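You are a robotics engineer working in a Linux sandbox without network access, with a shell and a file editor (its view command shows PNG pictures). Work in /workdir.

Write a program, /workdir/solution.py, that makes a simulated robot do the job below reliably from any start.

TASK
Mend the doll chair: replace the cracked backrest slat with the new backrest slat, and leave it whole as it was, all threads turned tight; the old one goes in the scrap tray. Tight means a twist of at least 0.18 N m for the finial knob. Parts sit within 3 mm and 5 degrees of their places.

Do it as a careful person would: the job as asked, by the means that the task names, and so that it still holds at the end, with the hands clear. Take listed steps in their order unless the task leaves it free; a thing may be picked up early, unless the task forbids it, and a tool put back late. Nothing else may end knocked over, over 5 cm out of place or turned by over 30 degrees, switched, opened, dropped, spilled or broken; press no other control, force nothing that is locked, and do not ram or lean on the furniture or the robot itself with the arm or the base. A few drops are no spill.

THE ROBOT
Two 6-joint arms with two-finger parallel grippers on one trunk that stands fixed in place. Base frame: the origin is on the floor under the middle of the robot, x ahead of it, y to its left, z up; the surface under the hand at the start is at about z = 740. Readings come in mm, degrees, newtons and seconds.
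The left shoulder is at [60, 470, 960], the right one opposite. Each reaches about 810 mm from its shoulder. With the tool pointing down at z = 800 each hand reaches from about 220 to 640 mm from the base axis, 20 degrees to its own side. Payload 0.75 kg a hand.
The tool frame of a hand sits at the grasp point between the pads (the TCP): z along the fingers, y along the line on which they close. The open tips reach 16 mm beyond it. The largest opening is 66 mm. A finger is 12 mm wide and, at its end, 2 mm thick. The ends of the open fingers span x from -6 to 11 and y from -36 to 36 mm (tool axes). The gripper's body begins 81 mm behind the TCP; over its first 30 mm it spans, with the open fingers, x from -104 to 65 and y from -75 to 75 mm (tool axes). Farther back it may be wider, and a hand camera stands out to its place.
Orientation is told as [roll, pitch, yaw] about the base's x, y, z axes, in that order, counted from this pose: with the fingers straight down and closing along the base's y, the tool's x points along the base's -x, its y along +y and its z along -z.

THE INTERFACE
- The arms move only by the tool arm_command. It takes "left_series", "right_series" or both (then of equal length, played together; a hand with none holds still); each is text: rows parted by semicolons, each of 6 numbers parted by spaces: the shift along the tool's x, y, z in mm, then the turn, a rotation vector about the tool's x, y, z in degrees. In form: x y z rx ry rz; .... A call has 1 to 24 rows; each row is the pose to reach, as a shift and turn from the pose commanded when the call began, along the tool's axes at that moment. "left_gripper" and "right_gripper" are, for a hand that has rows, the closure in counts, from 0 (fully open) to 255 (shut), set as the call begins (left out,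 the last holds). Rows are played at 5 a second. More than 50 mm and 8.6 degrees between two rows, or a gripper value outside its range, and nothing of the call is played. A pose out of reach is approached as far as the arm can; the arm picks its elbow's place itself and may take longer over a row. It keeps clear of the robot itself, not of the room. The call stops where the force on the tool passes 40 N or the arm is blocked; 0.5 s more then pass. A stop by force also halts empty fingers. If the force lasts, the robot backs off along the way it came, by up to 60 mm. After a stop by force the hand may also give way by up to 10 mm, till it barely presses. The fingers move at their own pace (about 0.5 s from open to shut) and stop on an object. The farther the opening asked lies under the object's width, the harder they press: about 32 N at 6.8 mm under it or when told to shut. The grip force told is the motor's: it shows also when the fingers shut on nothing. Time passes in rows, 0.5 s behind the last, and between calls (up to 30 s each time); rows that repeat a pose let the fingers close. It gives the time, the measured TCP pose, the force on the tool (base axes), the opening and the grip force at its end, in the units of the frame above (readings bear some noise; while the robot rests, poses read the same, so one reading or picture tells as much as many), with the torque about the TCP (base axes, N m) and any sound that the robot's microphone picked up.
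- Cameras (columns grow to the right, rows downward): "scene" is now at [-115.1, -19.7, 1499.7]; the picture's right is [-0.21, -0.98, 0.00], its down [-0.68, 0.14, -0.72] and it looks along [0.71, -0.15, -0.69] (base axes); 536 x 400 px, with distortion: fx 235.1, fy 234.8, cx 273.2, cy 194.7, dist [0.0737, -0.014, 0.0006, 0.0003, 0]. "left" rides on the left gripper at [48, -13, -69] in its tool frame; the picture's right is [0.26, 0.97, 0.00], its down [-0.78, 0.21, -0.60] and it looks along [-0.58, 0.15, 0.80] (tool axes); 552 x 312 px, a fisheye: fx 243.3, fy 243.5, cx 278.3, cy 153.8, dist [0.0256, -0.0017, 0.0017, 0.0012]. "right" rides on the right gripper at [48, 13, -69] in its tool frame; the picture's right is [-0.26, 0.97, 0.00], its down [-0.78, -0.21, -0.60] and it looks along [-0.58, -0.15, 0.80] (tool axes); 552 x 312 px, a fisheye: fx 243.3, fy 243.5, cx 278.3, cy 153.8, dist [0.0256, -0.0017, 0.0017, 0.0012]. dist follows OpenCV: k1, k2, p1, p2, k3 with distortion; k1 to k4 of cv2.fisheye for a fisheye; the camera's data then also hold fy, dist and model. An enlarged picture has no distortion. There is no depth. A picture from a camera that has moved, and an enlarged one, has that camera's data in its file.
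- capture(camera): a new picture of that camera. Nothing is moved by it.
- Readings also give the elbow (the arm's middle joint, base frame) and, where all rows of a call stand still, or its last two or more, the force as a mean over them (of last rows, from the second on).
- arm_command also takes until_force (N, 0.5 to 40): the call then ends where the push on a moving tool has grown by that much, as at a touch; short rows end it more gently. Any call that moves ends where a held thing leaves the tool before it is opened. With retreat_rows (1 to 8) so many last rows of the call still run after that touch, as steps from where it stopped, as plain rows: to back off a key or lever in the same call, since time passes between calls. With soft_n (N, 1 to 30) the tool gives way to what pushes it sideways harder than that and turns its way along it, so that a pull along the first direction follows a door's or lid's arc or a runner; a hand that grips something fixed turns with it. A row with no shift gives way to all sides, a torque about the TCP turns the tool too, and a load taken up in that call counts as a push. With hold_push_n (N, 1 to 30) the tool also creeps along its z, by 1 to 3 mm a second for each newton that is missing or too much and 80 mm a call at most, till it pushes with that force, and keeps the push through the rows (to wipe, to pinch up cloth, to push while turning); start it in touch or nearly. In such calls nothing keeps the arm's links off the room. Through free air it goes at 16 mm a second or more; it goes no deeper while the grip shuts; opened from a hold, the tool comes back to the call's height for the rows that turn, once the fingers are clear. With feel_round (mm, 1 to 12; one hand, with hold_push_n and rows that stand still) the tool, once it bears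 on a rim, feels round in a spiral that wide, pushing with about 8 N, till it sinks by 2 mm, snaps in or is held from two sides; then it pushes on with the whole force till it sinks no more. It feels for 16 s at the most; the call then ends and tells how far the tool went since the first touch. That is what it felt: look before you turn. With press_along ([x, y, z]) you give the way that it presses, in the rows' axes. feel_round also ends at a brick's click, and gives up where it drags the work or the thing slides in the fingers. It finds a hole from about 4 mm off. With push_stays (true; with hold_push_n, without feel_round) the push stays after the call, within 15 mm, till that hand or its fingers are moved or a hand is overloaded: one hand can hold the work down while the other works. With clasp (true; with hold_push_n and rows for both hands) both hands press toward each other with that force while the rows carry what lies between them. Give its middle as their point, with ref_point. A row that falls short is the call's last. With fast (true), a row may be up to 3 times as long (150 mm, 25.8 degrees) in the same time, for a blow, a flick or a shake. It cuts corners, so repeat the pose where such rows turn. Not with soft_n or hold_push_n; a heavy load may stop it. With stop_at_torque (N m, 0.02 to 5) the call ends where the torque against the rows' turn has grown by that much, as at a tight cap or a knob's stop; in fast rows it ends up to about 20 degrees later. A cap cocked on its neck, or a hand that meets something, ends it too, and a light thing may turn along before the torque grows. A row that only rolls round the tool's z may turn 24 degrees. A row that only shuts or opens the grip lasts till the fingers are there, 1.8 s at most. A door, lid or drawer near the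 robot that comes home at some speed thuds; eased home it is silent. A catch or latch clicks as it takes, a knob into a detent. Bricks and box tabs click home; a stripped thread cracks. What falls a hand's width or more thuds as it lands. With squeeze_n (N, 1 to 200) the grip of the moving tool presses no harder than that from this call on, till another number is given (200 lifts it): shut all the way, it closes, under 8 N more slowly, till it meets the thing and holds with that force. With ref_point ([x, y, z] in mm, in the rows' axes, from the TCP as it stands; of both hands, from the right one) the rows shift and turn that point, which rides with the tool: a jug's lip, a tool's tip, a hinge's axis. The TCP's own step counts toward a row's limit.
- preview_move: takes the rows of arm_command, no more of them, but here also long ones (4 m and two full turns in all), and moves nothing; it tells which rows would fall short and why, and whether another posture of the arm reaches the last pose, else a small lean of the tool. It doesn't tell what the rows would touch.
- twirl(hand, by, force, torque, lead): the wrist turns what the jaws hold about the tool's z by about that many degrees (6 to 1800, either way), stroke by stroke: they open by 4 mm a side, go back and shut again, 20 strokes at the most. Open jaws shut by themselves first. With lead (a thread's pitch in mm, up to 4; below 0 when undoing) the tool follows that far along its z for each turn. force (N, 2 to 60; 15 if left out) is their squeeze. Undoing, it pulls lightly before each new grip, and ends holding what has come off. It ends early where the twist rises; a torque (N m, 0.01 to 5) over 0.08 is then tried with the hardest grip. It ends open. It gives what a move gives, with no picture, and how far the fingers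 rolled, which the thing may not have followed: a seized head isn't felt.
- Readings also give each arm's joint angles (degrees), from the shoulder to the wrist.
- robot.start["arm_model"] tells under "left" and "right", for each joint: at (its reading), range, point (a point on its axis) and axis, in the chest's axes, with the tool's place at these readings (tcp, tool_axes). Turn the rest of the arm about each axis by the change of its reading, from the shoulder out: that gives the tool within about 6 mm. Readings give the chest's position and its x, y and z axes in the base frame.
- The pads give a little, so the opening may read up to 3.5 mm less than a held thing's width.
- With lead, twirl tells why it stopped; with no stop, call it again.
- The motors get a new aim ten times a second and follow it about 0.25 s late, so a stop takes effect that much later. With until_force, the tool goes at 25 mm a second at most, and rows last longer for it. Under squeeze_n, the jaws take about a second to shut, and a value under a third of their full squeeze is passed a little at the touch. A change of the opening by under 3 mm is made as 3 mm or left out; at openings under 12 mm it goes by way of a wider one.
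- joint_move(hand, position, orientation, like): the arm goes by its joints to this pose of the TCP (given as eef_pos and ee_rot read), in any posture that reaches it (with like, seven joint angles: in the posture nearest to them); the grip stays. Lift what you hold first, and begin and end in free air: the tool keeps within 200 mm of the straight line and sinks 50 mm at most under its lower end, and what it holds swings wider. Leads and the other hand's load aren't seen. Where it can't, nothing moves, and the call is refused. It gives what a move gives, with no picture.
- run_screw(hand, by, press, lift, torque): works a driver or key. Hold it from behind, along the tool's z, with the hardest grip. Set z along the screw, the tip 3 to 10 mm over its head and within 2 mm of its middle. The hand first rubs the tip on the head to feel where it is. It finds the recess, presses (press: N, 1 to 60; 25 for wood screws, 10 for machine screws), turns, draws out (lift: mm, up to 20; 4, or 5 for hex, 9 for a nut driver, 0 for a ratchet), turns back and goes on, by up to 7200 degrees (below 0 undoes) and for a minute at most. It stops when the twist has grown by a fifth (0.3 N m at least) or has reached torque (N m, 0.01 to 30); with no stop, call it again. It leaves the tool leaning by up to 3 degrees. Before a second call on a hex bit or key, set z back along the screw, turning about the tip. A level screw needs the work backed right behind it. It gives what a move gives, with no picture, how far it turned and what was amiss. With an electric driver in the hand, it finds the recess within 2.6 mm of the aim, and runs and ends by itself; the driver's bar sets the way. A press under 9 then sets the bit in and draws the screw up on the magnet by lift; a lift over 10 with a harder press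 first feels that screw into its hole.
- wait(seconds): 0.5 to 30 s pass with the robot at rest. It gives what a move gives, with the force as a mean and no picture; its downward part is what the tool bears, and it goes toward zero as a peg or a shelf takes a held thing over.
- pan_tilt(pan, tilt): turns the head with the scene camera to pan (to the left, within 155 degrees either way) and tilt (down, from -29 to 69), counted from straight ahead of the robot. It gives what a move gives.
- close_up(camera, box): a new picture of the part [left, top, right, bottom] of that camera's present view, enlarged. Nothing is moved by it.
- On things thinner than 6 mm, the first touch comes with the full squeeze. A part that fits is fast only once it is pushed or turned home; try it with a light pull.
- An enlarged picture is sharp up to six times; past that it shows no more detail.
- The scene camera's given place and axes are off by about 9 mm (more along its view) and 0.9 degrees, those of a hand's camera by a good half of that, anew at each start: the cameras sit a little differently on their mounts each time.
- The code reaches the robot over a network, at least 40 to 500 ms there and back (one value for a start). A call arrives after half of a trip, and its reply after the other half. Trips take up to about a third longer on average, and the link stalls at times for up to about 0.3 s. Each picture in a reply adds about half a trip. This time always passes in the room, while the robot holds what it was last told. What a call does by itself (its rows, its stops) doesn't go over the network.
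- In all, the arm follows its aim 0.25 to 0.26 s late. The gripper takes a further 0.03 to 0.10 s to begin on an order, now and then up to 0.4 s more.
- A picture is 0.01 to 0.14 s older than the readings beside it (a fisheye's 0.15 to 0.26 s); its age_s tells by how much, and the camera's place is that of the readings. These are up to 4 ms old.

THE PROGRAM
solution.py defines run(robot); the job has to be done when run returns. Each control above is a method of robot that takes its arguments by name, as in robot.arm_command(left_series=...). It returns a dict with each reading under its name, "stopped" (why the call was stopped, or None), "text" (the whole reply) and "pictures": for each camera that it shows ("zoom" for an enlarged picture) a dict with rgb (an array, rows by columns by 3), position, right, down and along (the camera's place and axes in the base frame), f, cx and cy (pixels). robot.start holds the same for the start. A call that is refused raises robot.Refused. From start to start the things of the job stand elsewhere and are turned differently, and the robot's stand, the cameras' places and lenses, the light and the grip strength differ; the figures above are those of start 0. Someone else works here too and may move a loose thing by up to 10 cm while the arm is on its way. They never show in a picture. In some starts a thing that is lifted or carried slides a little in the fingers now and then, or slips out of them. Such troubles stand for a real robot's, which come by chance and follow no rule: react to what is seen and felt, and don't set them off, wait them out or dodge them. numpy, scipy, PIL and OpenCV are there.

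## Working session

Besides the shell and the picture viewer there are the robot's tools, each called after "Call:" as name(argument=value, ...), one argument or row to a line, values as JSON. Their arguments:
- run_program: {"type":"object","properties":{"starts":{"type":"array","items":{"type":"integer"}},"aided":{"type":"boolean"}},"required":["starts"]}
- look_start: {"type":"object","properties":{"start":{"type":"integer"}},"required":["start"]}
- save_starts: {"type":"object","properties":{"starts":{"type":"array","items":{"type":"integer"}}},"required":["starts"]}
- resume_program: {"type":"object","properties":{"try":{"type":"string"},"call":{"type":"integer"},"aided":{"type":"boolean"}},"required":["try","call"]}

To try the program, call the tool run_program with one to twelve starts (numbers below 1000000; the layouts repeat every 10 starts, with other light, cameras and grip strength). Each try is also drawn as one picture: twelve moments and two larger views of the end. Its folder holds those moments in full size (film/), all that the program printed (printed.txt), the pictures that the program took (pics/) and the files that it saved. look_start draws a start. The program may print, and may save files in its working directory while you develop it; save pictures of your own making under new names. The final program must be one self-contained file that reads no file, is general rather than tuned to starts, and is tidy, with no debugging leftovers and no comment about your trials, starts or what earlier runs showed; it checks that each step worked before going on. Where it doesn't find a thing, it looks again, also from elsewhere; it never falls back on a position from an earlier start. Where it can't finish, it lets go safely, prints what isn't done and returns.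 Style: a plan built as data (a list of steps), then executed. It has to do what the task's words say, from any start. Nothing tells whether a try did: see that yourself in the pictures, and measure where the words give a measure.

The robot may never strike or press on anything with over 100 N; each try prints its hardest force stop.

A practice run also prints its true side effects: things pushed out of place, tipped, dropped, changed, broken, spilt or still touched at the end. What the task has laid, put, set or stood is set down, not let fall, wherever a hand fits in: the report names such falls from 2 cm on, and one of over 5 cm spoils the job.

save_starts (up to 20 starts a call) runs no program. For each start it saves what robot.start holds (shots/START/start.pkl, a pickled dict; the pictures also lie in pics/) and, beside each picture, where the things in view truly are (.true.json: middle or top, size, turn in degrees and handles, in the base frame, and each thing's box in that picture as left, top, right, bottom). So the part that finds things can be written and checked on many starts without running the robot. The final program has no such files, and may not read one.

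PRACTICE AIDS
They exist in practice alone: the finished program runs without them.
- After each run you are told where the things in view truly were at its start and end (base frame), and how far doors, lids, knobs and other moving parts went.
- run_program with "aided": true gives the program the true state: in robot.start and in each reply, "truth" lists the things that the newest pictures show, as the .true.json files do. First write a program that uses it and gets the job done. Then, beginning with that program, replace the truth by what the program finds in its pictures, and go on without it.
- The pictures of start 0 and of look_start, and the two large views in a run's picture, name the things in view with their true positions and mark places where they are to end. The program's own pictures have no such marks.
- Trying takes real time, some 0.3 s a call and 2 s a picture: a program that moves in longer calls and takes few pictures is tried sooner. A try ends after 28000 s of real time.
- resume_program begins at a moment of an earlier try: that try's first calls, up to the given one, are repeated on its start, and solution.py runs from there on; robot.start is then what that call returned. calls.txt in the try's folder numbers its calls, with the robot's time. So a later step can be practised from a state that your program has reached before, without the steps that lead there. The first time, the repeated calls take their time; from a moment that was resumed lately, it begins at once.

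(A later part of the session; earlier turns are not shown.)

```bash
cd /workdir; cat src/50_bench.py
```

```text
# ---------------------------------------------------------------- what stands on the table, and the eyes on it

# How far a thing may be from where it is believed to be, in its own axes (mm and degrees), by what it rests on.
DOUBT = {"table": (10, 10, 1, 0.4, 0.4, 10), "chair": (2, 2, 5, 1.5, 1.5, 2), "hand": (4, 0.7, 5, 0.2, 6, 1)}
RECOGNISED = 0.6  # share of an outline that must lie on edges in the pictures
CONFIRMED = 0.48  # the same for a thing that is seen where it is expected
CHAIR_CENTRE = np.array([0, -40, 150.0])
BACKREST = np.array(list(product((-95, 95), (-14, 14), (106, 280))))
CELL, CELLS = 10.0, 70  # the map of the table reaches this many cells from the right shoulder


class Thing:
    """A shape that rests `on` the table, the chair or the right hand, at the pose `at` in that frame."""

    def __init__(self, shape, on, at):
        self.shape, self.on, self.at = shape, on, at


class Bench:
    def __init__(self, robot):
        self.robot = robot
        self.left, self.right = Arm(robot, "left"), Arm(robot, "right")
        self.lenses = dict(robot.start["pictures"])
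        self.head = given_pose(self.lenses["scene"])
        self.head_fix = EYE
        self.camera_doubt = {"right": (6, 1.5), "left": (3, 0.8), "scene": (10, 0.9)}
        self.things, self.maps = {}, {}
        self.floor = TABLE

    # ------------------------------------------------------------ where things are

    def where(self, name, trial=None):
        thing = self.things[name]
        at = (trial or {}).get(name, thing.at)
        if thing.on == "table":
            return at
        return (self.right.pose if thing.on == "hand" else self.where("chair", trial)) @ at

    def note(self, name, on, T):
        thing = self.things[name]
        thing.on, thing.at = on, EYE
        thing.at = inv(self.where(name)) @ T

    def standing(self, T, height=0.0):
        return flat(T[0, 3], T[1, 3], yaw_of(T), self.floor + height)

    def resting_on(self, base):
        return [name for name, thing in self.things.items() if thing.on == base]

    def with_riders(self, name):
        return [name] + self.resting_on(name)

    def scene(self, trial=None):
        return {name: (thing.shape.solids, self.where(name, trial)) for name, thing in self.things.items()}

    def hands(self):
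        return {arm.hand: (hand_shape(arm.reading("opening")).solids, arm.pose) for arm in (self.left, self.right)}

    def others(self, name):
        return [other for other in self.things if other not in self.with_riders(name)]

    def obstacles(self, names, trial=None):
        return [(self.things[name].shape, self.where(name, trial)) for name in names]

    # ------------------------------------------------------------ pictures

    def camera(self, name):
        if name == "scene":
            return self.head_fix @ self.head
        arm = self.left if name == "left" else self.right
        return arm.pose @ arm.mount

    def turn_head(self, pan, tilt):
        self.robot.pan_tilt(pan=pan, tilt=tilt)
        self.lenses["scene"] = self.robot.capture(camera="scene")["pictures"]["scene"]
        self.head = given_pose(self.lenses["scene"])

    def shot(self, camera, points, margin=8):
        """An enlarged picture round the points, with the camera's name and pose."""
        lens, C = self.lenses[camera], self.camera(camera)
        height, width = lens["rgb"].shape[:2]
        rim = 0 if camera == "scene" else 65  # the far sides of a fisheye do not enlarge well
        uv = project(lens, xf(inv(C), points))
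        low = np.clip(uv.min(0) - margin, (rim, 0), (width - rim - 41, height - 41))
        high = np.clip(uv.max(0) + margin, low + 40, (width - rim - 1, height - 1))
        reply = self.robot.close_up(camera=camera, box=[int(v) for v in (*low, *high)])
        return camera, reply["pictures"]["zoom"], C

    def fit(self, shots, names, first=None, reaches=(14, 9, 6, 4, 3, 3)):
        """Fits the named things to the pictures. Returns their poses, as `at`, and the fit."""
        start = {name: (first or {}).get(name, self.things[name].at) for name in names}
        about = xf(self.where(names[0], start), self.things[names[0]].shape.middle)
        hands = self.hands()
        sigma = []
        for name in names:
            thing = self.things[name]
            sigma += DOUBT[thing.on][:5] + (10 if thing.shape is KNOB else DOUBT[thing.on][5],)
        sigma += [doubt for camera, _, _ in shots for doubt in np.repeat(self.camera_doubt[camera], 3)]

        def poses(x):
            return {name: start[name] @ orbit(EYE, v, self.things[name].shape.middle)
                    for name, v in zip(names, x.reshape(-1, 6))}

        def views(x):
            scene = {**self.scene(poses(x)), **hands}
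            return [(pic, orbit(C, v, about), scene, names)
                    for (_, pic, C), v in zip(shots, x.reshape(-1, 6)[len(names):])]

        fit = Fit(views, sigma, reaches)
        return poses(fit.x), fit

    def look(self, names, cameras, points, alternatives=()):
        """Measures the named things anew. If they are not recognised about where they are believed to be, the
        last of them is also tried at the alternatives, which are moves in its own frame. Tells if all were seen."""
        shots = [self.shot(camera, points) for camera in cameras]
        last, middle = self.things[names[-1]].at, self.things[names[-1]].shape.middle
        tries = []
        for move in [np.zeros(6), *alternatives]:
            at, fit = self.fit(shots, names, {names[-1]: last @ orbit(EYE, move, middle)})
            tries.append((min(fit.agreement(name) for name in names), at))
            if tries[-1][0] > RECOGNISED + 0.15:
                break
        agreement, at = max(tries, key=lambda t: t[0])
        if agreement > CONFIRMED:
            for name in names:
                self.things[name].at = at[name]
        return agreement > CONFIRMED

    def seek(self, shot, name, near, radius, turn):
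        """The pose within a radius and a turn of `near` at which a thing agrees best with the picture, and how well."""
        shape, (_, pic, C) = self.things[name].shape, shot
        turn = min(turn, shape.period / 2)
        turns = np.linspace(-turn, turn, 2 * int(np.ceil(turn / 10)) + 1)
        scene = self.scene()
        others = {other: scene[other] for other in self.others(name)}
        best = (0.0, None)
        for guess in guesses(pic, C, others, shape, near, radius, turns):
            pixels = 10 * min(pic["f"] / np.linalg.norm(guess[:3, 3] - C[:3, 3]), 1 / FINEST)
            at, fit = self.fit([shot], [name], {name: guess}, np.r_[np.geomspace(max(pixels, 6), 3, 5), 3])
            if fit.agreement() > best[0] and all(gap(at[name], T)[0] > 15 for other, (_, T) in others.items() if other != "tray"):
                best = (fit.agreement(), at[name])
            if best[0] > 0.85:
                break
        return best

    def search(self, shot, name, near, radius, turn=180):
        """Seeks a thing on the table; if it may be turned any way, it may also have fallen over. Tells if it was found."""
        thing = self.things[name]
        best = (RECOGNISED, thing.shape, thing.at)
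        for shape in sorted(thing.shape.stances, key=lambda s: s is not thing.shape)[:2 if turn == 180 else 1]:
            thing.shape = shape
            agreement, at = self.seek(shot, name, near, radius, turn)
            if agreement > best[0]:
                best = (agreement + 0.03, shape, at)
        _, thing.shape, thing.at = best
        return best[0] > RECOGNISED

    def darkness(self, shot, name):
        """The share of a slat's front that is much darker than its wood, as a crack is."""
        _, pic, C = shot
        face = xf(self.where(name), list(product(np.linspace(-40, 40, 41), [-6], np.linspace(14, 30, 9))))
        light = sample(features(pic), project(pic, xf(inv(C), face))[None])[0, :, 1]
        return float(np.mean(light < np.percentile(light, 75) - 0.6))

    # ------------------------------------------------------------ calibration

    def sight_chair(self, camera, doubt):
        """The camera's pose in the chair's frame, from a new picture; None where the chair is not recognised."""
        W = self.where("chair")
        arm = self.left if camera == "left" else self.right
        points = xf(W, np.vstack([CHAIR.corners * (1, 1, 0.45), BACKREST]))
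        if camera == "right":
            points = np.vstack([points, xf(arm.pose, list(product((-6, 12), (-36, 36), (2, 18))))])
        _, pic, C = self.shot(camera, points, 2 * doubt)
        scene = {name: (self.things[name].shape.solids, inv(W) @ self.where(name)) for name in self.with_riders("chair")}
        names = [name for name in ("chair", "rail") if name in scene]
        C, fit = place_camera(pic, inv(W) @ C, scene, names, CHAIR_CENTRE, doubt)
        scene["hand"] = (hand_shape(arm.reading("opening")).solids, C @ inv(arm.mount))
        for name in self.resting_on("hand") if arm is self.right else []:
            scene[name] = (self.things[name].shape.solids, C @ inv(arm.mount) @ self.things[name].at)
        C, fit = place_camera(pic, C, scene, names, CHAIR_CENTRE, 0)
        return (pic, C, fit) if fit.agreement() > 0.7 else None

    def calibrate(self, sightings):
        """Finds the right arm's joint offsets, its camera's mount and the chair's place from sightings of the
        chair, each with the joint readings and the opening. The fingertips in the pictures tie the mount down."""
        arm, W = self.right, self.where("chair")

        def weight(information, mm, degrees):
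            spread = np.linalg.inv(information) + np.diag(np.repeat([mm, degrees], 3) ** 2)
            return np.linalg.cholesky(np.linalg.inv(spread)).T

        def chair(x):
            return shift(*x[:3]) @ W @ pose(rz(x[3]))

        def misses(x, tips):
            rows = [x / [100, 100, 1, 30, 6, 6, 6, 0.6, 0.6, 0.6, 0.01, 0.6, 0.8, 4, 4, 4]]
            for (_, C, _, q, _), w in zip(sightings, weights):
                camera = inv(chair(x)) @ arm.chain(q + x[10:])[0] @ arm.given_mount @ se3(x[4:10])
                rows.append(w @ six(shift(*-CHAIR_CENTRE) @ camera @ inv(C) @ shift(*CHAIR_CENTRE)))
            return np.concatenate(rows + [w @ (x[4:10] - mount) for mount, w in tips])

        weights = [weight(fit.information, 0.3, 0.08) for _, _, fit, _, _ in sightings]
        x = least_squares(misses, np.zeros(16), loss="soft_l1", args=([],)).x
        ends = [(pic, {"tips": ([finger(s, opening, length, length == 20) for s in (-1, 1) for length in (20, 40)], EYE)})
                for pic, _, _, _, opening in sightings]
        fit = Fit(lambda v: [(pic, arm.given_mount @ se3(x[4:10] + v), scene, ["tips"]) for pic, scene in ends],
                  [2, 2, 2, 0.4, 0.4, 0.4], (14, 10, 6, 4, 3), spacing=3)
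        if fit.agreement() > RECOGNISED:
            tips = [(x[4:10] + fit.x, weight(fit.information / 4, 0.15, 0.05))]
            x = least_squares(misses, x, loss="soft_l1", args=(tips,)).x
        arm.usual_offsets, arm.mount = x[10:], arm.given_mount @ se3(x[4:10])
        arm.relearn(arm.usual_offsets)
        self.camera_doubt["right"] = (0.3, 0.1)
        self.things["chair"].at, self.floor = chair(x), chair(x)[2, 3]

    def calibrate_here(self):
        """Learns how the right arm's readings err in an unusual posture, from one look at the chair."""
        arm, sighting = self.right, self.sight_chair("right", 5)
        if not sighting:
            raise Trouble("the hand's camera does not recognise the chair")
        arm.relearn(arm.solve(self.where("chair") @ sighting[1] @ inv(arm.mount), arm.q + arm.offsets)[0] - arm.q)

    def align_head(self):
        """Moves the head camera into the right arm's frame."""
        _, pic, C = self.shot("scene", xf(self.where("chair"), np.vstack([CHAIR.corners, BACKREST])), 12)
        scene, about = {**self.scene(), **self.hands()}, xf(self.where("chair"), CHAIR_CENTRE)
        _, before, after = slide(pic, C, scene, ["chair", "rail"], np.radians(3) * pic["f"], (-2, 0, 2), 12)
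        aside = np.r_[(before - after).mean(0), 0] * xf(inv(C), about)[2] / pic["f"]
        fit = Fit(lambda x: [(pic, orbit(C, x, about), scene, ["chair", "rail"])], [30, 30, 10, 1, 1, 3],
                  (16, 12, 8, 5, 3, 3), np.r_[C[:3, :3] @ aside, 0, 0, 0])
        if fit.agreement() < RECOGNISED:
            raise Trouble("the head camera does not recognise the chair")
        self.head_fix, self.camera_doubt["scene"] = orbit(EYE, fit.x, about) @ self.head_fix, (2, 0.2)

    # ------------------------------------------------------------ the map of the table

    def map_table(self, pic):
        """Notes for each cell how far the bare table reaches round it, and how far the room for the hand, which
        also has the space in front of the table."""
        C, steps = self.camera("scene"), np.arange(-CELLS, CELLS + 1) * CELL
        cells = np.array([(x, y, 0) for x in steps for y in steps]) + np.r_[self.right.shoulder[:2], self.floor]
        uv = project(pic, xf(inv(C), cells))
        shown = (uv > 0).all(1) & (uv < pic["rgb"].shape[1::-1]).all(1)
        hidden = np.isfinite(cast(self.scene(), C[:3, 3], unit(cells - C[:3, 3]))[0])
        feat = sample(features(pic), uv[None])[0]
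        apart = np.min([np.linalg.norm(cells - self.where(name)[:3, 3], axis=1) for name in self.resting_on("table")], 0)
        change = feat - np.median(feat[shown & ~hidden & (apart < 150)], axis=0)
        bare = shown & (change > (-0.2, -0.9, -0.1)).all(1) & (change < (0.17, 0.35, 0.15)).all(1)
        grid, kernel = (len(steps), len(steps)), np.ones((3, 3), np.uint8)
        table = bare.reshape(grid).astype(np.uint8) | cv2.dilate(hidden.reshape(grid).astype(np.uint8), kernel)
        _, labels = cv2.connectedComponents(cv2.morphologyEx(table, cv2.MORPH_OPEN, kernel), connectivity=4)
        table = (labels == labels.flat[np.argmin(apart)]).astype(np.uint8)
        table = cv2.morphologyEx(table, cv2.MORPH_CLOSE, kernel)
        room = np.maximum.accumulate(table[::-1], axis=0)[::-1].copy()
        self.maps = {name: CELL * (cv2.distanceTransform(mask, cv2.DIST_L2, 5) - cv2.distanceTransform(1 - mask, cv2.DIST_L2, 5))
                     for name, mask in (("table", table), ("room", room))}

    def margin(self, which, points):
        """How far the points lie within the "table" or the "room"."""
        cell = (points[:, :2] - self.right.shoulder[:2]) / CELL + CELLS
        return float(sample(self.maps[which], cell[None, :, ::-1]).min()) - CELL / 2
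```

```bash
cd /workdir; head -c 29000 src/60_job.py
```

```text
# ---------------------------------------------------------------- the steps of the job

KNOBS = {"left knob": -STUD_X, "right knob": STUD_X}
ASIDE = {"left": pose(DOWN, (300, 360, 1130)), "right": pose(DOWN, (370, -480, 1080))}
HEAD = (-20, 50)
WORK_AREA = np.array(list(product((230, 680), (-640, 100), (TABLE, TABLE + 200))))  # what the right arm reaches
MIDDLE = flat(430, -250, -90)
OVER_GRIP = 36.0  # with the tool this far over its grip, the fingertips clear any of the parts
SLIDES = [(0, 0, z, 0, turn, 0) for z, turn in ((0, 7), (0, -7), (-7, 0), (0, 16), (0, -16), (-7, 10), (-7, -10), (0, 28), (0, -28))]
RAISED = [(0, 0, z, 0, 0, 0) for z in (-5, 5, 12, 20)]

# The left camera faces the backrest from over the seat; the left fingers press on the seat. In the chair's frame.
WATCH = pose(rot((-121, 0, 0)), (0, -260, 300))
STEADY = pose(rz(90) @ rot((0, -40, 0)) @ rz(180) @ DOWN, (0, -112, 134))

TURN_HEIGHT = RAIL_TOP + 29  # of the tool, while it turns a knob
TURN_OPENING = 38
FULL_THREAD = 360 * THREAD / PITCH  # degrees from free to snug
SNUG, TIGHT, AIM_TORQUE = 0.14, 0.28, 0.33  # readings in N m, with the wrist's friction; a twist of 0.18 is asked


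class Job(Bench):
    """Each step first looks how things stand, so that it can be taken up again after trouble."""

    def __init__(self, robot):
        super().__init__(robot)
        self.seats = {"cracked slat": shift(z=LOWER_SLOT), "sound slat": shift(z=UPPER_SLOT), "rail": shift(z=POST_TOP),
                      **{name: shift(x, 0, RAIL_TOP) for name, x in KNOBS.items()}}
        self.things["chair"] = Thing(CHAIR, "table", MIDDLE)
        for name, seat in self.seats.items():
            self.things[name] = Thing(KNOB if name in KNOBS else RAIL if name == "rail" else SLAT, "chair", seat)
        for name in KNOBS:
            self.things[name].at = self.seats[name] @ pose(rz(KNOB.period / 2))
        self.left_task, self.left_fix = None, EYE
        self.home = None
        self.to_park = [*KNOBS, "rail", "sound slat"]
        self.screwed = dict.fromkeys(KNOBS, FULL_THREAD)

    # ------------------------------------------------------------ finding things

    def overview(self):
        return self.shot("scene", WORK_AREA, 0)

    def vantage(self, T):
        """The tool pose from which the right camera has a free view of a thing gripped at T."""
        return self.right.overhead(T @ se3((22, 0, 0, 0, 11, 0)))

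    def surroundings(self, name, radius):
        far = radius + self.things[name].shape.size[0] / 2
        return self.where(name)[:3, 3] + list(product((-far, far), (-far, far), (0, 40)))

    def find(self, name):
        """Seeks a thing all over the table: with the head camera, then with the hand's from several places."""
        self.right.travel(ASIDE["right"])
        middle = self.standing(MIDDLE)
        if self.search(self.overview(), name, middle, 380):
            return
        for bearing, yaw in ((-5, 0), (20, 0), (40, 20), (40, 80), (15, -90)):
            place = self.right.shoulder + rz(bearing) @ (340, 0, TRAVEL - self.right.shoulder[2] + 20)
            self.right.travel(pose(rz(yaw) @ DOWN, place))
            ahead = self.standing(self.right.pose @ shift(x=-120))
            if self.search(self.shot("right", xf(ahead, list(product((-200, 200), (-250, 250), [0])))), name, ahead, 260):
                return
        raise Trouble(f"the {name} is nowhere to be seen")

    def sight(self, name, tool):
        """Looks from above for a thing on the table, and seeks it if it is gone. tool() tells where it is worked on."""
        for _ in range(2):
            self.right.travel(self.vantage(tool()))
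            shot, last = self.shot("right", self.surroundings(name, 90)), self.standing(self.where(name))
            if self.search(shot, name, last, 15, 15) or self.search(shot, name, last, 140):
                return
            self.find(name)
        raise Trouble(f"the hand's camera does not recognise the {name}")

    def take_stock(self):
        """Notes what has been moved on the table since it was last seen."""
        shot = self.overview()
        for name in self.resting_on("table"):
            last = self.standing(self.where(name))
            if name not in ("chair", "cracked slat", *KNOBS) and not self.search(shot, name, last, 15, 10):
                self.search(shot, name, last, 140)

    def cameras(self):
        return ("right", "scene", "left") if self.left_task == "watch" else ("right", "scene")

    def measure(self, name, alternatives=()):
        """Measures the chair and a part on it or held over it. Returns the part's pose in the chair's frame."""
        points = np.vstack([xf(self.where("chair"), BACKREST), xf(self.where(name), self.things[name].shape.corners)])
        if not self.look(["chair", name], self.cameras(), points, alternatives):
            raise Trouble(f"the chair or the {name} is not where it should be")
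        return inv(self.where("chair")) @ self.where(name) @ self.things[name].shape.frame

    def ends(self, name):
        """The ends of a part's foot, or of the chair's top."""
        half = self.things[name].shape.whole.size[0] / 2 * (name not in KNOBS)
        return [(-half, 0, 0), (half, 0, 0)] if name != "chair" else [(-60, 0, 230), (60, 0, 230)]

    def misplacement(self, name, at, seat):
        """How far the foot of a part lies across the chair, along it and above it from a seat, at worst."""
        miss = xf(at, self.ends(name)) - xf(seat, self.ends(name))
        return np.abs(miss[:, 1]).max(), np.abs(miss[:, 0]).max(), miss[:, 2].max()

    # ------------------------------------------------------------ getting ready

    def survey(self):
        self.left.move(ASIDE["left"], opening=66)
        self.turn_head(*HEAD)
        self.find("chair")

    def learn_arm(self):
        """Looks at the chair from several sides, to learn how the right arm's readings err."""
        arm, sightings = self.right, []
        for aside, pitch, roll, opening in ((-45, 10, 0, 66), (-25, 25, 12, 50), (0, 30, -15, 50), (15, 10, 15, 50),
                                            (50, 20, -12, 66), (75, 10, 10, 40), (15, 15, -10, 66)):
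            W = self.where("chair")
            for lean, far in product((0, 12), range(280, 420, 15)):
                R = rz(arm.bearing(W) + aside) @ rot((0, -pitch - lean, 0)) @ DOWN @ rot((roll, 0, 0))
                T = pose(R, xf(W, CHAIR_CENTRE) - R @ xf(arm.mount, far * unit(np.array([0, -0.15, 1]))))
                if T[2, 3] > TRAVEL and arm.reaches(T):
                    arm.travel(T, opening)
                    sighting = self.sight_chair("right", 8)
                    if sighting:
                        sightings.append((*sighting, arm.q, arm.reading("opening")))
                    break
        if len(sightings) < 4:
            self.find("chair")
            raise Trouble("the hand's camera did not recognise the chair often enough")
        self.calibrate(sightings)

    def take_inventory(self):
        self.right.travel(ASIDE["right"], 66)
        self.align_head()
        shot = self.shot("scene", xf(self.where("chair"), BACKREST))
        if self.darkness(shot, "sound slat") > self.darkness(shot, "cracked slat") + 0.05:
            self.seats["sound slat"], self.seats["cracked slat"] = shift(z=LOWER_SLOT), shift(z=UPPER_SLOT)
            for name in ("sound slat", "cracked slat"):
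                self.things[name].at = self.seats[name]
            self.to_park.remove("sound slat")
        self.seats["new slat"] = self.seats["cracked slat"]
        for name, shape in (("tray", TRAY), ("new slat", SLAT)):
            self.things[name] = Thing(shape, "table", MIDDLE)
            self.find(name)
        self.right.travel(ASIDE["right"])
        self.map_table(self.overview()[1])

    # ------------------------------------------------------------ the left hand

    def left_off_seat(self):
        if self.left_task == "steady":
            self.left.resync()
            self.left.move(shift(z=30) @ self.left.goal, shift(z=120) @ self.left.goal, step=20)
            self.left_task = None

    def left_aside(self):
        self.left_off_seat()
        self.left.move(shift(z=60) @ self.left.goal if self.left_task else ASIDE["left"], ASIDE["left"], opening=66)
        self.left_task = None

    def watch(self):
        """Brings the left camera in front of the backrest, and learns from the chair where it truly is."""
        if self.left_task == "watch":
            return
        arm = self.left
        self.left_off_seat()
        arm.move(inv(self.left_fix) @ self.where("chair") @ WATCH @ inv(arm.given_mount), opening=66)
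        sighting = self.sight_chair("left", 12)
        if not sighting:
            raise Trouble("the left camera does not recognise the chair")
        C = self.where("chair") @ sighting[1]
        arm.mount, self.left_fix = inv(arm.pose) @ C, C @ inv(arm.pose @ arm.given_mount)
        self.left_task = "watch"

    def steady(self):
        """Holds the chair down by its seat, so that it does not turn with a knob."""
        if self.left_task == "steady":
            return
        self.watch()
        arm, T = self.left, inv(self.left_fix) @ self.where("chair") @ STEADY
        self.left_task = "steady"
        arm.move(shift(z=95) @ T, T, step=25, opening=0)
        down = [float(v) for v in -arm.commanded[2, :3]]
        arm.send(np.zeros((12, 6)), hold_push_n=22, push_stays=True, press_along=down)

    # ------------------------------------------------------------ room for things

    def hand_room(self, G, obstacles):
        """The free space round the hand at G; negative where it does not fit or is out of reach."""
        if not self.right.reaches(G, shift(z=OVER_GRIP + 10) @ G):
            return -100.0
        points = xf(G, HAND.skin)
        return min(clearance(points, obstacles), self.margin("room", points) - 15)

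    def best_turn(self, shape, T, obstacles, enough=20):
        """Of the poses that look like T, the nearest at which the hand has room enough, with that room."""
        turns = sorted(np.arange(0, 360, shape.period), key=lambda turn: abs(wrap(turn)))
        options = [(T @ pose(rz(turn))) for turn in turns]
        rooms = [min(self.hand_room(option @ shape.grip, obstacles), enough) for option in options]
        return options[int(np.argmax(rooms))], max(rooms)

    def parking(self, name):
        """A free spot for a part, far from the chair. The larger parts that are yet to come have first choice."""
        obstacles, chair = self.obstacles(self.others(name)), self.where("chair")[:2, 3]
        steps = np.arange(-520, 521, 15)
        spots = [self.right.shoulder[:2] + d for d in product(steps, steps) if 270 < np.hypot(*d) < 520]
        spots = sorted((spot for spot in spots if self.margin("table", spot[None]) > 25),
                       key=lambda spot: -np.linalg.norm(spot - chair))
        coming = [other for other in self.to_park if self.things[other].on == "chair" and other != name]
        for part in sorted([name] + coming, key=lambda other: -self.things[other].shape.size[0]):
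            shape, best = self.things[part].shape, (-np.inf, None)
            for yaw, spot in product((180, 90, 270), spots):
                T = flat(*spot, yaw, self.floor)
                points = xf(T, shape.skin)
                room = min(self.margin("table", points) - 15, self.margin("room", xf(T @ shape.grip, HAND.skin)) - 35)
                if room > best[0]:
                    room = min(room, clearance(points, obstacles) - 35)
                if room > best[0]:
                    best = max(best, (min(room, self.hand_room(T @ shape.grip, obstacles) - 20), T), key=lambda b: b[0])
                if best[0] >= 0:
                    break
            if part == name:
                if best[0] < -12:
                    raise Trouble(f"there is no room on the table for the {name}")
                return best[1]
            obstacles.append((shape, best[1]))

    def chair_room(self, T):
        points = xf(T, CHAIR.skin[CHAIR.skin[:, 2] < 60])
        return min(clearance(points, self.obstacles(self.others("chair"))), self.margin("table", points))

    def work_place(self):
        """A pose of the chair with both knobs in easy reach of the right hand and the seat toward the left one."""
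        best = (-np.inf, None)
        for far, bearing, yaw in product((-15, 0, 15), (-5, 0, 5, 10), (-15, 0, 15)):
            x, y, _ = self.right.shoulder + rz(45 + bearing) @ (455 + far, 0, 0)
            T = flat(x, y, 165 + yaw, self.floor)
            chair = self.obstacles(self.with_riders("chair"), {"chair": T})
            rooms = [self.best_turn(SLAT, self.where(name), chair)[1] for name in ("new slat", "tray")]
            score = min(self.chair_room(T), *rooms) - 0.1 * abs(far) - 0.5 * abs(bearing) - 0.2 * abs(yaw)
            tops = [T @ shift(x, 0, 280) @ KNOB.grip for x in KNOBS.values()]
            if score > best[0] and self.right.reaches(*tops) and self.left.reaches(T @ STEADY, T @ WATCH @ inv(self.left.mount)):
                best = (score, T)
        if best[1] is None:
            raise Trouble("there is no place at which both hands reach the chair")
        return best[1]

    def chair_grip(self, places, rolls=(0,)):
        """A grip on the top rail at which the arm reaches the chair at all the places, and the same grip leant
        toward the seat as far as the first place asks. None where there is no such grip."""
        for elbow, roll, pitch in product((40, 28), rolls, (6, 12, 18)):
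            grip, leant = (CHAIR.grip @ pose(rot((lean, 0, 0)) @ rot((0, -pitch, 0))) for lean in (0, roll))
            tools = [places[0] @ leant] + [T @ grip for T in places[1:]]
            joints = [self.right.angles(shift(z=OVER_GRIP + 4) @ T) for T in tools]
            if all(q is not None and q[2] > elbow for q in joints):
                return grip, leant
        return None

    def route(self, goal, grip, leant):
        """A pose by way of which the chair's legs pass the things on the table and its rim."""
        start, best = self.where("chair"), (np.inf, None)

        def way(*poses):
            return [between(A, B, u) for A, B in zip(poses, poses[1:]) for u in np.linspace(0.15, 1, 6)]

        for part, turned, x, y in product((0.5, 1), (0.2, 0.5, 0.8), (0, 30, 60), (-30, 0, 30)):
            via = pose(between(start, goal, turned)[:3, :3], between(start, goal, part)[:3, 3] + (x, y, 0))
            cost = sum(max(0, 20 - self.chair_room(T)) ** 2 for T in way(start, via, goal))
            cost += gap(start, via)[0] + gap(via, goal)[0]
            tools = [shift(z=36) @ T for T in way(start @ leant, via @ grip, goal @ grip)]
            if cost < best[0] and self.right.reaches(*tools):
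                best = (cost, via)
        if best[1] is None:
            raise Trouble("the chair cannot be carried within the arm's reach")
        return best[1]

    # ------------------------------------------------------------ taking and leaving

    def settle(self, name, T, grip, within):
        """Brings the tool to rest at T, judged by the ends of the thing that it has or is to have at `grip`."""
        self.right.settle(T, xf(inv(grip) @ self.things[name].shape.frame, self.ends(name)), within)

    def enclose(self, name, grip):
        """Brings the open fingers round a thing. grip() tells the tool's pose in the thing's frame."""
        arm, thing = self.right, self.things[name]
        arm.travel(shift(z=OVER_GRIP + 4) @ self.where(name) @ grip(), thing.shape.width + 18)
        if thing.on == "chair":
            self.measure(name, RAISED)
        elif name == "chair":
            self.measure("rail")
        elif not self.look([name], ["right"], xf(self.where(name), thing.shape.corners)):
            raise Trouble(f"the {name} is not where it was seen")
        within = 3 if thing.on == "table" and name not in KNOBS else 1.3
        self.settle(name, shift(z=OVER_GRIP) @ upright(self.where(name)) @ grip(), grip(), within)
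        arm.sink(OVER_GRIP, 4)

    def holds(self, name):
        return abs(self.right.reading("opening") - self.things[name].shape.width) < 4.5

    def close_on(self, name):
        self.right.grip(0)
        if not self.holds(name):
            raise Trouble(f"the fingers did not close on the {name}")

    def release(self, name, on, T):
        """Opens, and draws back till the fingers are clear."""
        arm, thing = self.right, self.things[name]
        arm.grip(thing.shape.width + (10 if is_level(arm.goal) else 18))
        if on == "chair":
            thing.shape = thing.shape.whole
        self.note(name, on, T)
        arm.move(arm.goal @ shift(z=-OVER_GRIP - 8), step=8)

    def pick(self, name):
        """Takes a part off the chair or the table. One that was laid aside is taken the same way round if it can be."""
        thing = self.things[name]

        def tool():
            enough = 6 if name in ("rail", "sound slat") else 20
            thing.at, _ = self.best_turn(thing.shape, upright(thing.at), self.obstacles(self.others(name)), enough)
            return thing.at @ thing.shape.grip

        if thing.on == "hand":
            return
        if thing.on == "chair":
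            self.watch()
        else:
            self.sight(name, tool)
            tool()
        self.enclose(name, lambda: thing.shape.grip)
        self.close_on(name)
        self.lift(name)

    def lift(self, name):
        """Raises the gripped part, and makes sure that the chair has not come along."""
        arm, thing = self.right, self.things[name]
        was, gripped = (thing.on, thing.at), arm.goal
        rise = 25 if thing.on == "table" else max(STUD_TIP + 16 - thing.at[2, 3], 22)
        self.note(name, "hand", self.where(name))
        thing.at[1, 3] = 0
        arm.move(shift(z=rise) @ gripped, step=4)
        if was[0] == "chair":
            try:
                free = self.measure(name, SLIDES)[2, 3] > STUD_TIP + 2
            except Trouble:
                free = self.look(["chair"], ["scene"], xf(self.where("chair"), CHAIR.corners)) and name not in KNOBS
            if not free:
                arm.move(gripped, step=4)
                thing.on, thing.at = was
                raise Trouble(f"the {name} does not come off")

    def lay(self, name, T):
        """Sets the held part down at T."""
        arm, thing = self.right, self.things[name]
        arm.travel(shift(z=45) @ T @ thing.shape.grip)
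        if not self.holds(name):
            raise Trouble(f"the {name} has left the fingers")
        self.look([name], ["right", "scene"], xf(self.where(name), thing.shape.corners), SLIDES)
        self.settle(name, shift(z=10) @ T @ inv(thing.at), inv(thing.at), 4)
        arm.sink(12, 2)
        self.release(name, "table", T)
        if not self.look([name], ["right"], xf(T, thing.shape.corners)):
            raise Trouble(f"the {name} does not stand where it was set down")

    # ------------------------------------------------------------ taking the chair apart

    def carry_chair(self, goal):
        arm, chair = self.right, self.things["chair"]
        far, angle = gap(chair.at, goal)
        if far < 12 and angle < 8:
            return
        grips = self.chair_grip([chair.at, goal], (0, 4, 8, 12))
        if not grips:
            raise Trouble("the chair is out of reach")
        grip, leant = grips
        self.enclose("chair", lambda: leant)
        via = self.route(goal, grip, leant)
        self.close_on("chair")
        self.home = chair.at if self.home is None else self.home
        chair.on, chair.at = "hand", inv(grip)
        arm.move(shift(z=32) @ arm.goal, step=6)
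        arm.move(shift(z=32) @ via @ grip, shift(z=32) @ goal @ grip, step=12, turn=5)
        arm.move(goal @ grip, step=4)
        self.release("chair", "table", self.standing(self.where("chair")))
        self.measure("rail")

    def bring_chair(self):
        self.carry_chair(self.work_place())

    def grip_knob(self, name):
        """Brings the open fingers round a knob on its stud, square to two of its flats."""
        thing = self.things[name]

        def grip():
            square = np.round(-yaw_of(thing.at) / KNOB.period) * KNOB.period
            return pose(rz(square) @ KNOB.grip[:3, :3], (0, 0, TURN_HEIGHT - thing.at[2, 3]))

        self.enclose(name, grip)
        self.right.ease()

    def wrist_room(self, way):
        """How far the wrist can roll that way, in whole flats of a knob."""
        return KNOB.period * np.floor((self.right.limits[5, 1] - 6 - way * self.right.q[5]) / KNOB.period)

    def wind_back(self, name, way):
        """Opens and rolls back as far as the wrist goes. Where the knob is then seen off the wrist's axis, as when
        the chair has crept, the hand is centred on it anew."""
        for anew in (False, True):
            if self.right.roll(-way * self.wrist_room(-way), wait=2, opening=TURN_OPENING):
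                raise Trouble(f"the open hand was stopped at the {name}")
            if anew or self.centred(name):
                return
            self.release_knob(name)
            self.grip_knob(name)

    def centred(self, name):
        self.note_knob(name)
        self.things[name].at[:2, 3] = (inv(self.where("chair")) @ self.right.pose)[:2, 3]
        seen = self.look([name], ["right"], xf(self.where(name), KNOB.corners))
        return seen and np.linalg.norm(xf(inv(self.right.pose) @ self.where(name), KNOB.middle)[:2]) < 3

    def turn_knob(self, name, by, step=FAST_ROLL, wait=0):
        """Turns the knob; `wait` still rows let the fingers shut first."""
        if self.right.roll(by, step, wait, opening=0) or not self.holds(name):
            raise Trouble(f"the {name} does not turn with the fingers")
        self.screwed[name] += by

    def stroke(self, name, way, most):
        """Takes a new grip on the knob, and turns it by at most so many degrees."""
        self.wind_back(name, way)
        self.turn_knob(name, way * min(self.wrist_room(way), KNOB.period * np.floor(most / KNOB.period)), wait=3)

    def note_knob(self, name):
        """Notes that a knob has turned with the fingers, and has gone along its thread."""
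        height = RAIL_TOP + THREAD * np.clip(1 - self.screwed[name] / FULL_THREAD, 0, 1)
        turn = yaw_of(inv(self.where("chair")) @ self.right.pose @ inv(KNOB.grip))
        self.things[name].on, self.things[name].at = "chair", flat(KNOBS[name], 0, turn, height)

    def release_knob(self, name):
        self.note_knob(name)
        self.release(name, "chair", self.where(name))

    def unscrew(self, name):
        """Ends with the knob lifted off its stud. The thread is to end in the middle of the last stroke, so that the
        fingers never open on a loose knob."""
        if self.things[name].on != "chair":
            return
        self.steady()
        self.grip_knob(name)
        while self.screwed[name] > 200:
            self.stroke(name, -1, self.screwed[name] - 134)
        self.stroke(name, -1, 360)
        self.note_knob(name)
        self.lift(name)

    def park(self, name):
        self.pick(name)
        self.take_stock()
        self.lay(name, self.parking(name))

    def scrap(self, name):
        thing = self.things[name]

        def place():
            middle = self.standing(self.where("tray"), TRAY_FLOOR)
            return self.best_turn(thing.shape, middle, self.obstacles(self.with_riders("chair")))[0]

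        self.pick(name)
        self.sight("tray", lambda: place() @ thing.shape.grip)
        self.lay(name, place())

    # ------------------------------------------------------------ putting it together

    def seated(self, name, rest):
        across, along, above = self.misplacement(name, self.measure(name, RAISED), rest)
        return across < 4 and along < 2.5 and above < (2.5 if name in KNOBS else 1.5)

    def mount(self, name):
        """Lowers a part into its grooves or onto its studs. A knob's thread is also started, unless the knob was
        found lying: such a part is brought with the fingers level, from behind."""
        arm, thing = self.right, self.things[name]
        rest = self.seats[name] @ shift(z=THREAD * (name in KNOBS))
        self.watch()
        if thing.on == "chair" and self.seated(name, rest):
            return
        self.pick(name)
        height = self.enter(name, rest)
        if name in KNOBS:
            self.screwed[name] = 0.0
        else:
            room = 8 if name == "rail" and is_level(arm.goal) else 0  # for the finger under it
            arm.sink(height - rest[2, 3] + 2 - room, 4)
        if name in KNOBS and not is_level(arm.goal):
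            self.turn_knob(name, self.wrist_room(1), 12)
            self.stroke(name, 1, 360)
            self.release_knob(name)
        else:
            self.release(name, "chair", self.where("chair") @ rest)
        if is_level(arm.goal):
            arm.travel(shift(z=OVER_GRIP + 4) @ self.where(name) @ thing.shape.grip)
        if not self.seated(name, rest):
            raise Trouble(f"the {name} is not seated")

    def enter(self, name, rest):
        """Aligns the held part over its seat by eye, and sinks it till it has entered. Returns how low it was sent."""
        arm, thing = self.right, self.things[name]
        slat = thing.shape.whole is SLAT
        mouth = POST_TOP if slat else STUD_TIP
        inside = max(mouth - 9, rest[2, 3] - 2)

        def place(height):
            return shift(z=height - rest[2, 3]) @ rest

        def tool(height, grip):
            return upright(self.where("chair") @ place(height)) @ inv(thing.shape.frame) @ grip

        def misplacement():
            across, along, above = self.misplacement(name, self.measure(name, SLIDES), place(mouth))
            return max(across, along / 2 if slat else along), above

        arm.travel(tool(STUD_TIP + 26, thing.shape.grip))
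        if is_level(arm.goal):
            self.calibrate_here()
        self.measure(name, SLIDES)
        for attempt in range(7):
            self.settle(name, tool(STUD_TIP + 8, inv(thing.at)), inv(thing.at), 0.8)
            arm.sink(STUD_TIP + 4 - mouth)
            if misplacement()[0] < 1.2 + 0.15 * attempt:
                arm.sink(mouth + 4 - inside)
                aside, above = misplacement()
                if (aside < 1.6 and above < 0.5) if name in KNOBS else (aside < 3 and above < -1.5):
                    return inside
            arm.move(shift(z=tool(STUD_TIP + 10, inv(thing.at))[2, 3] - arm.goal[2, 3]) @ arm.goal, step=8)
        raise Trouble(f"the {name} did not enter")

    def twist(self):
        return float(abs(self.right.read[:3, 2] @ self.right.reading("torque")))

    def tighten(self, name):
        """Runs a knob down nearly to the end of its thread, and then turns it by small steps till the twist is there."""
        self.steady()
        self.grip_knob(name)
        while FULL_THREAD - self.screwed[name] > 134:
            self.stroke(name, 1, FULL_THREAD - self.screwed[name] - 89)
        twists = [SNUG, SNUG]
        while np.mean(twists[-2:]) < AIM_TORQUE and self.screwed[name] < FULL_THREAD + 900 and len(twists) < 90:
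            regrip = len(twists) == 2 or self.right.q[5] > self.right.limits[5, 1] - 26
            if regrip:
                self.wind_back(name, 1)
            by = 15 if max(twists[-2:]) < SNUG else 3 if twists[-1] < AIM_TORQUE - 0.03 else 1.5
            self.turn_knob(name, by, 8, 3 * regrip)
            twists.append(self.twist())
        self.release_knob(name)
        self.watch()
        above = self.misplacement(name, self.measure(name, RAISED), self.seats[name])[2]
        if np.mean(twists[-2:]) < TIGHT or above > 1.8:
            raise Trouble(f"the {name} is not tight")

    def return_chair(self):
        """Puts the chair where it stood, or as near to that as the reach and the things on the table allow."""
        self.clear_hands()
        if self.home is None:
            return
        self.take_stock()
        places = [shift(x, y) @ self.home for x, y in product(range(-30, 31, 10), repeat=2) if np.hypot(x, y) < 33]
        places.sort(key=lambda T: 0.05 * gap(T, self.home)[0] - min(self.chair_room(T), 5))
        self.carry_chair(next((T for T in places if self.chair_grip([T, self.where("chair")])), places[0]))

    def clear_hands(self):
        self.left_aside()
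        self.right.travel(ASIDE["right"], None if self.resting_on("hand") else 66)

    # ------------------------------------------------------------ trouble

    def retreat(self):
        """Gets the right hand into free air: with a part if it still has one, but without the chair."""
        arm = self.right
        arm.resync()
        for name in self.resting_on("hand"):
            if name == "chair" and self.holds(name):
                arm.move(self.standing(self.where(name)) @ inv(self.things[name].at), step=4)
        
```

```bash
cd /workdir; tail -c +29001 src/60_job.py; cat src/70_plan.py
```

```text
    if name == "chair" or not self.holds(name):
                self.note(name, "table", self.standing(self.where(name)))
        if not self.resting_on("hand"):
            arm.grip(min(arm.reading("opening") + 14, 66))
            arm.move(arm.goal @ shift(z=-OVER_GRIP * is_level(arm.goal)), step=8)
        arm.move(arm.way_in(arm.goal)[-1], step=10)

    def recover(self, part=None):
        """After trouble: clears the hands, and sees where the chair and the part in question are."""
        self.retreat()
        self.clear_hands()
        if not self.maps:
            return
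        last = self.standing(self.where("chair"))
        if not self.search(self.overview(), "chair", last, 15, 10):
            self.find("chair")
        if part and self.things[part].on != "hand":
            self.account_for(part)

    def account_for(self, name):
        """A part that is not in the hand is on the chair, if it is seen there, or else somewhere on the table."""
        thing, last = self.things[name], self.standing(self.where(name))
        stance, thing.shape = thing.shape, thing.shape.whole
        if not any(self.seats[other] is self.seats[name] for other in self.resting_on("chair") if other != name):
            self.watch()
            self.right.travel(self.vantage(self.where("chair") @ self.seats[name] @ thing.shape.grip))
            thing.on, thing.at = "chair", thing.at if thing.on == "chair" else self.seats[name]
            try:
                self.measure(name, RAISED)
                return
            except Trouble:
                pass
        thing.shape = stance
        self.note(name, "table", last)

    def give_up(self):
        """Sets down what the hand holds, and clears the hands."""
        self.retreat()
        for name in self.resting_on("hand"):
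            self.lay(name, self.parking(name))
        self.clear_hands()
# ---------------------------------------------------------------- the plan
# A step is what it does in words, the Job's method that does it, and that method's arguments.

PREPARATION = [("find the chair", Job.survey),
               ("learn how the right arm's readings err", Job.learn_arm),
               ("find the cracked slat, the new slat and the scrap tray", Job.take_inventory)]


def repair_plan(parts):
    """The steps of the repair; `parts` are those that lie over the cracked slat, from the top down."""
    plan = [("turn the chair toward both hands", Job.bring_chair)]
    for part in parts:
        if part in KNOBS:
            plan.append((f"unscrew the {part}", Job.unscrew, part))
        plan.append((f"lay the {part} aside", Job.park, part))
    plan += [("put the cracked slat in the scrap tray", Job.scrap, "cracked slat"),
             ("fit the new slat", Job.mount, "new slat")]
    for part in reversed(parts):
        plan.append((f"put the {part} back", Job.mount, part))
        if part in KNOBS:
            plan.append((f"tighten the {part}", Job.tighten, part))
    return plan + [("put the chair back where it stood", Job.return_chair), ("clear the hands", Job.clear_hands)]


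def attempt(job, words, method, *arguments):
    """Tells if the method went through without trouble."""
    try:
        method(job, *arguments)
        return True
    except (Trouble, job.robot.Refused) as trouble:
        print(f"could not {words}: {trouble}")
        return False


def execute(job, plan, attempts=4):
    """Returns the steps that are left undone."""
    for index, (words, method, *arguments) in enumerate(plan):
        for _ in range(attempts):
            if attempt(job, words, method, *arguments):
                print("done:", words)
                break
            attempt(job, "see how things stand", Job.recover, *arguments)
        else:
            return plan[index:]
    return []


def run(robot):
    job = Job(robot)
    undone = execute(job, PREPARATION)
    plan = repair_plan(job.to_park)
    undone = undone + plan if undone else execute(job, plan)
    if undone:
        attempt(job, "let go safely", Job.give_up)
    for words, *_ in undone:
        print("not done:", words)
```

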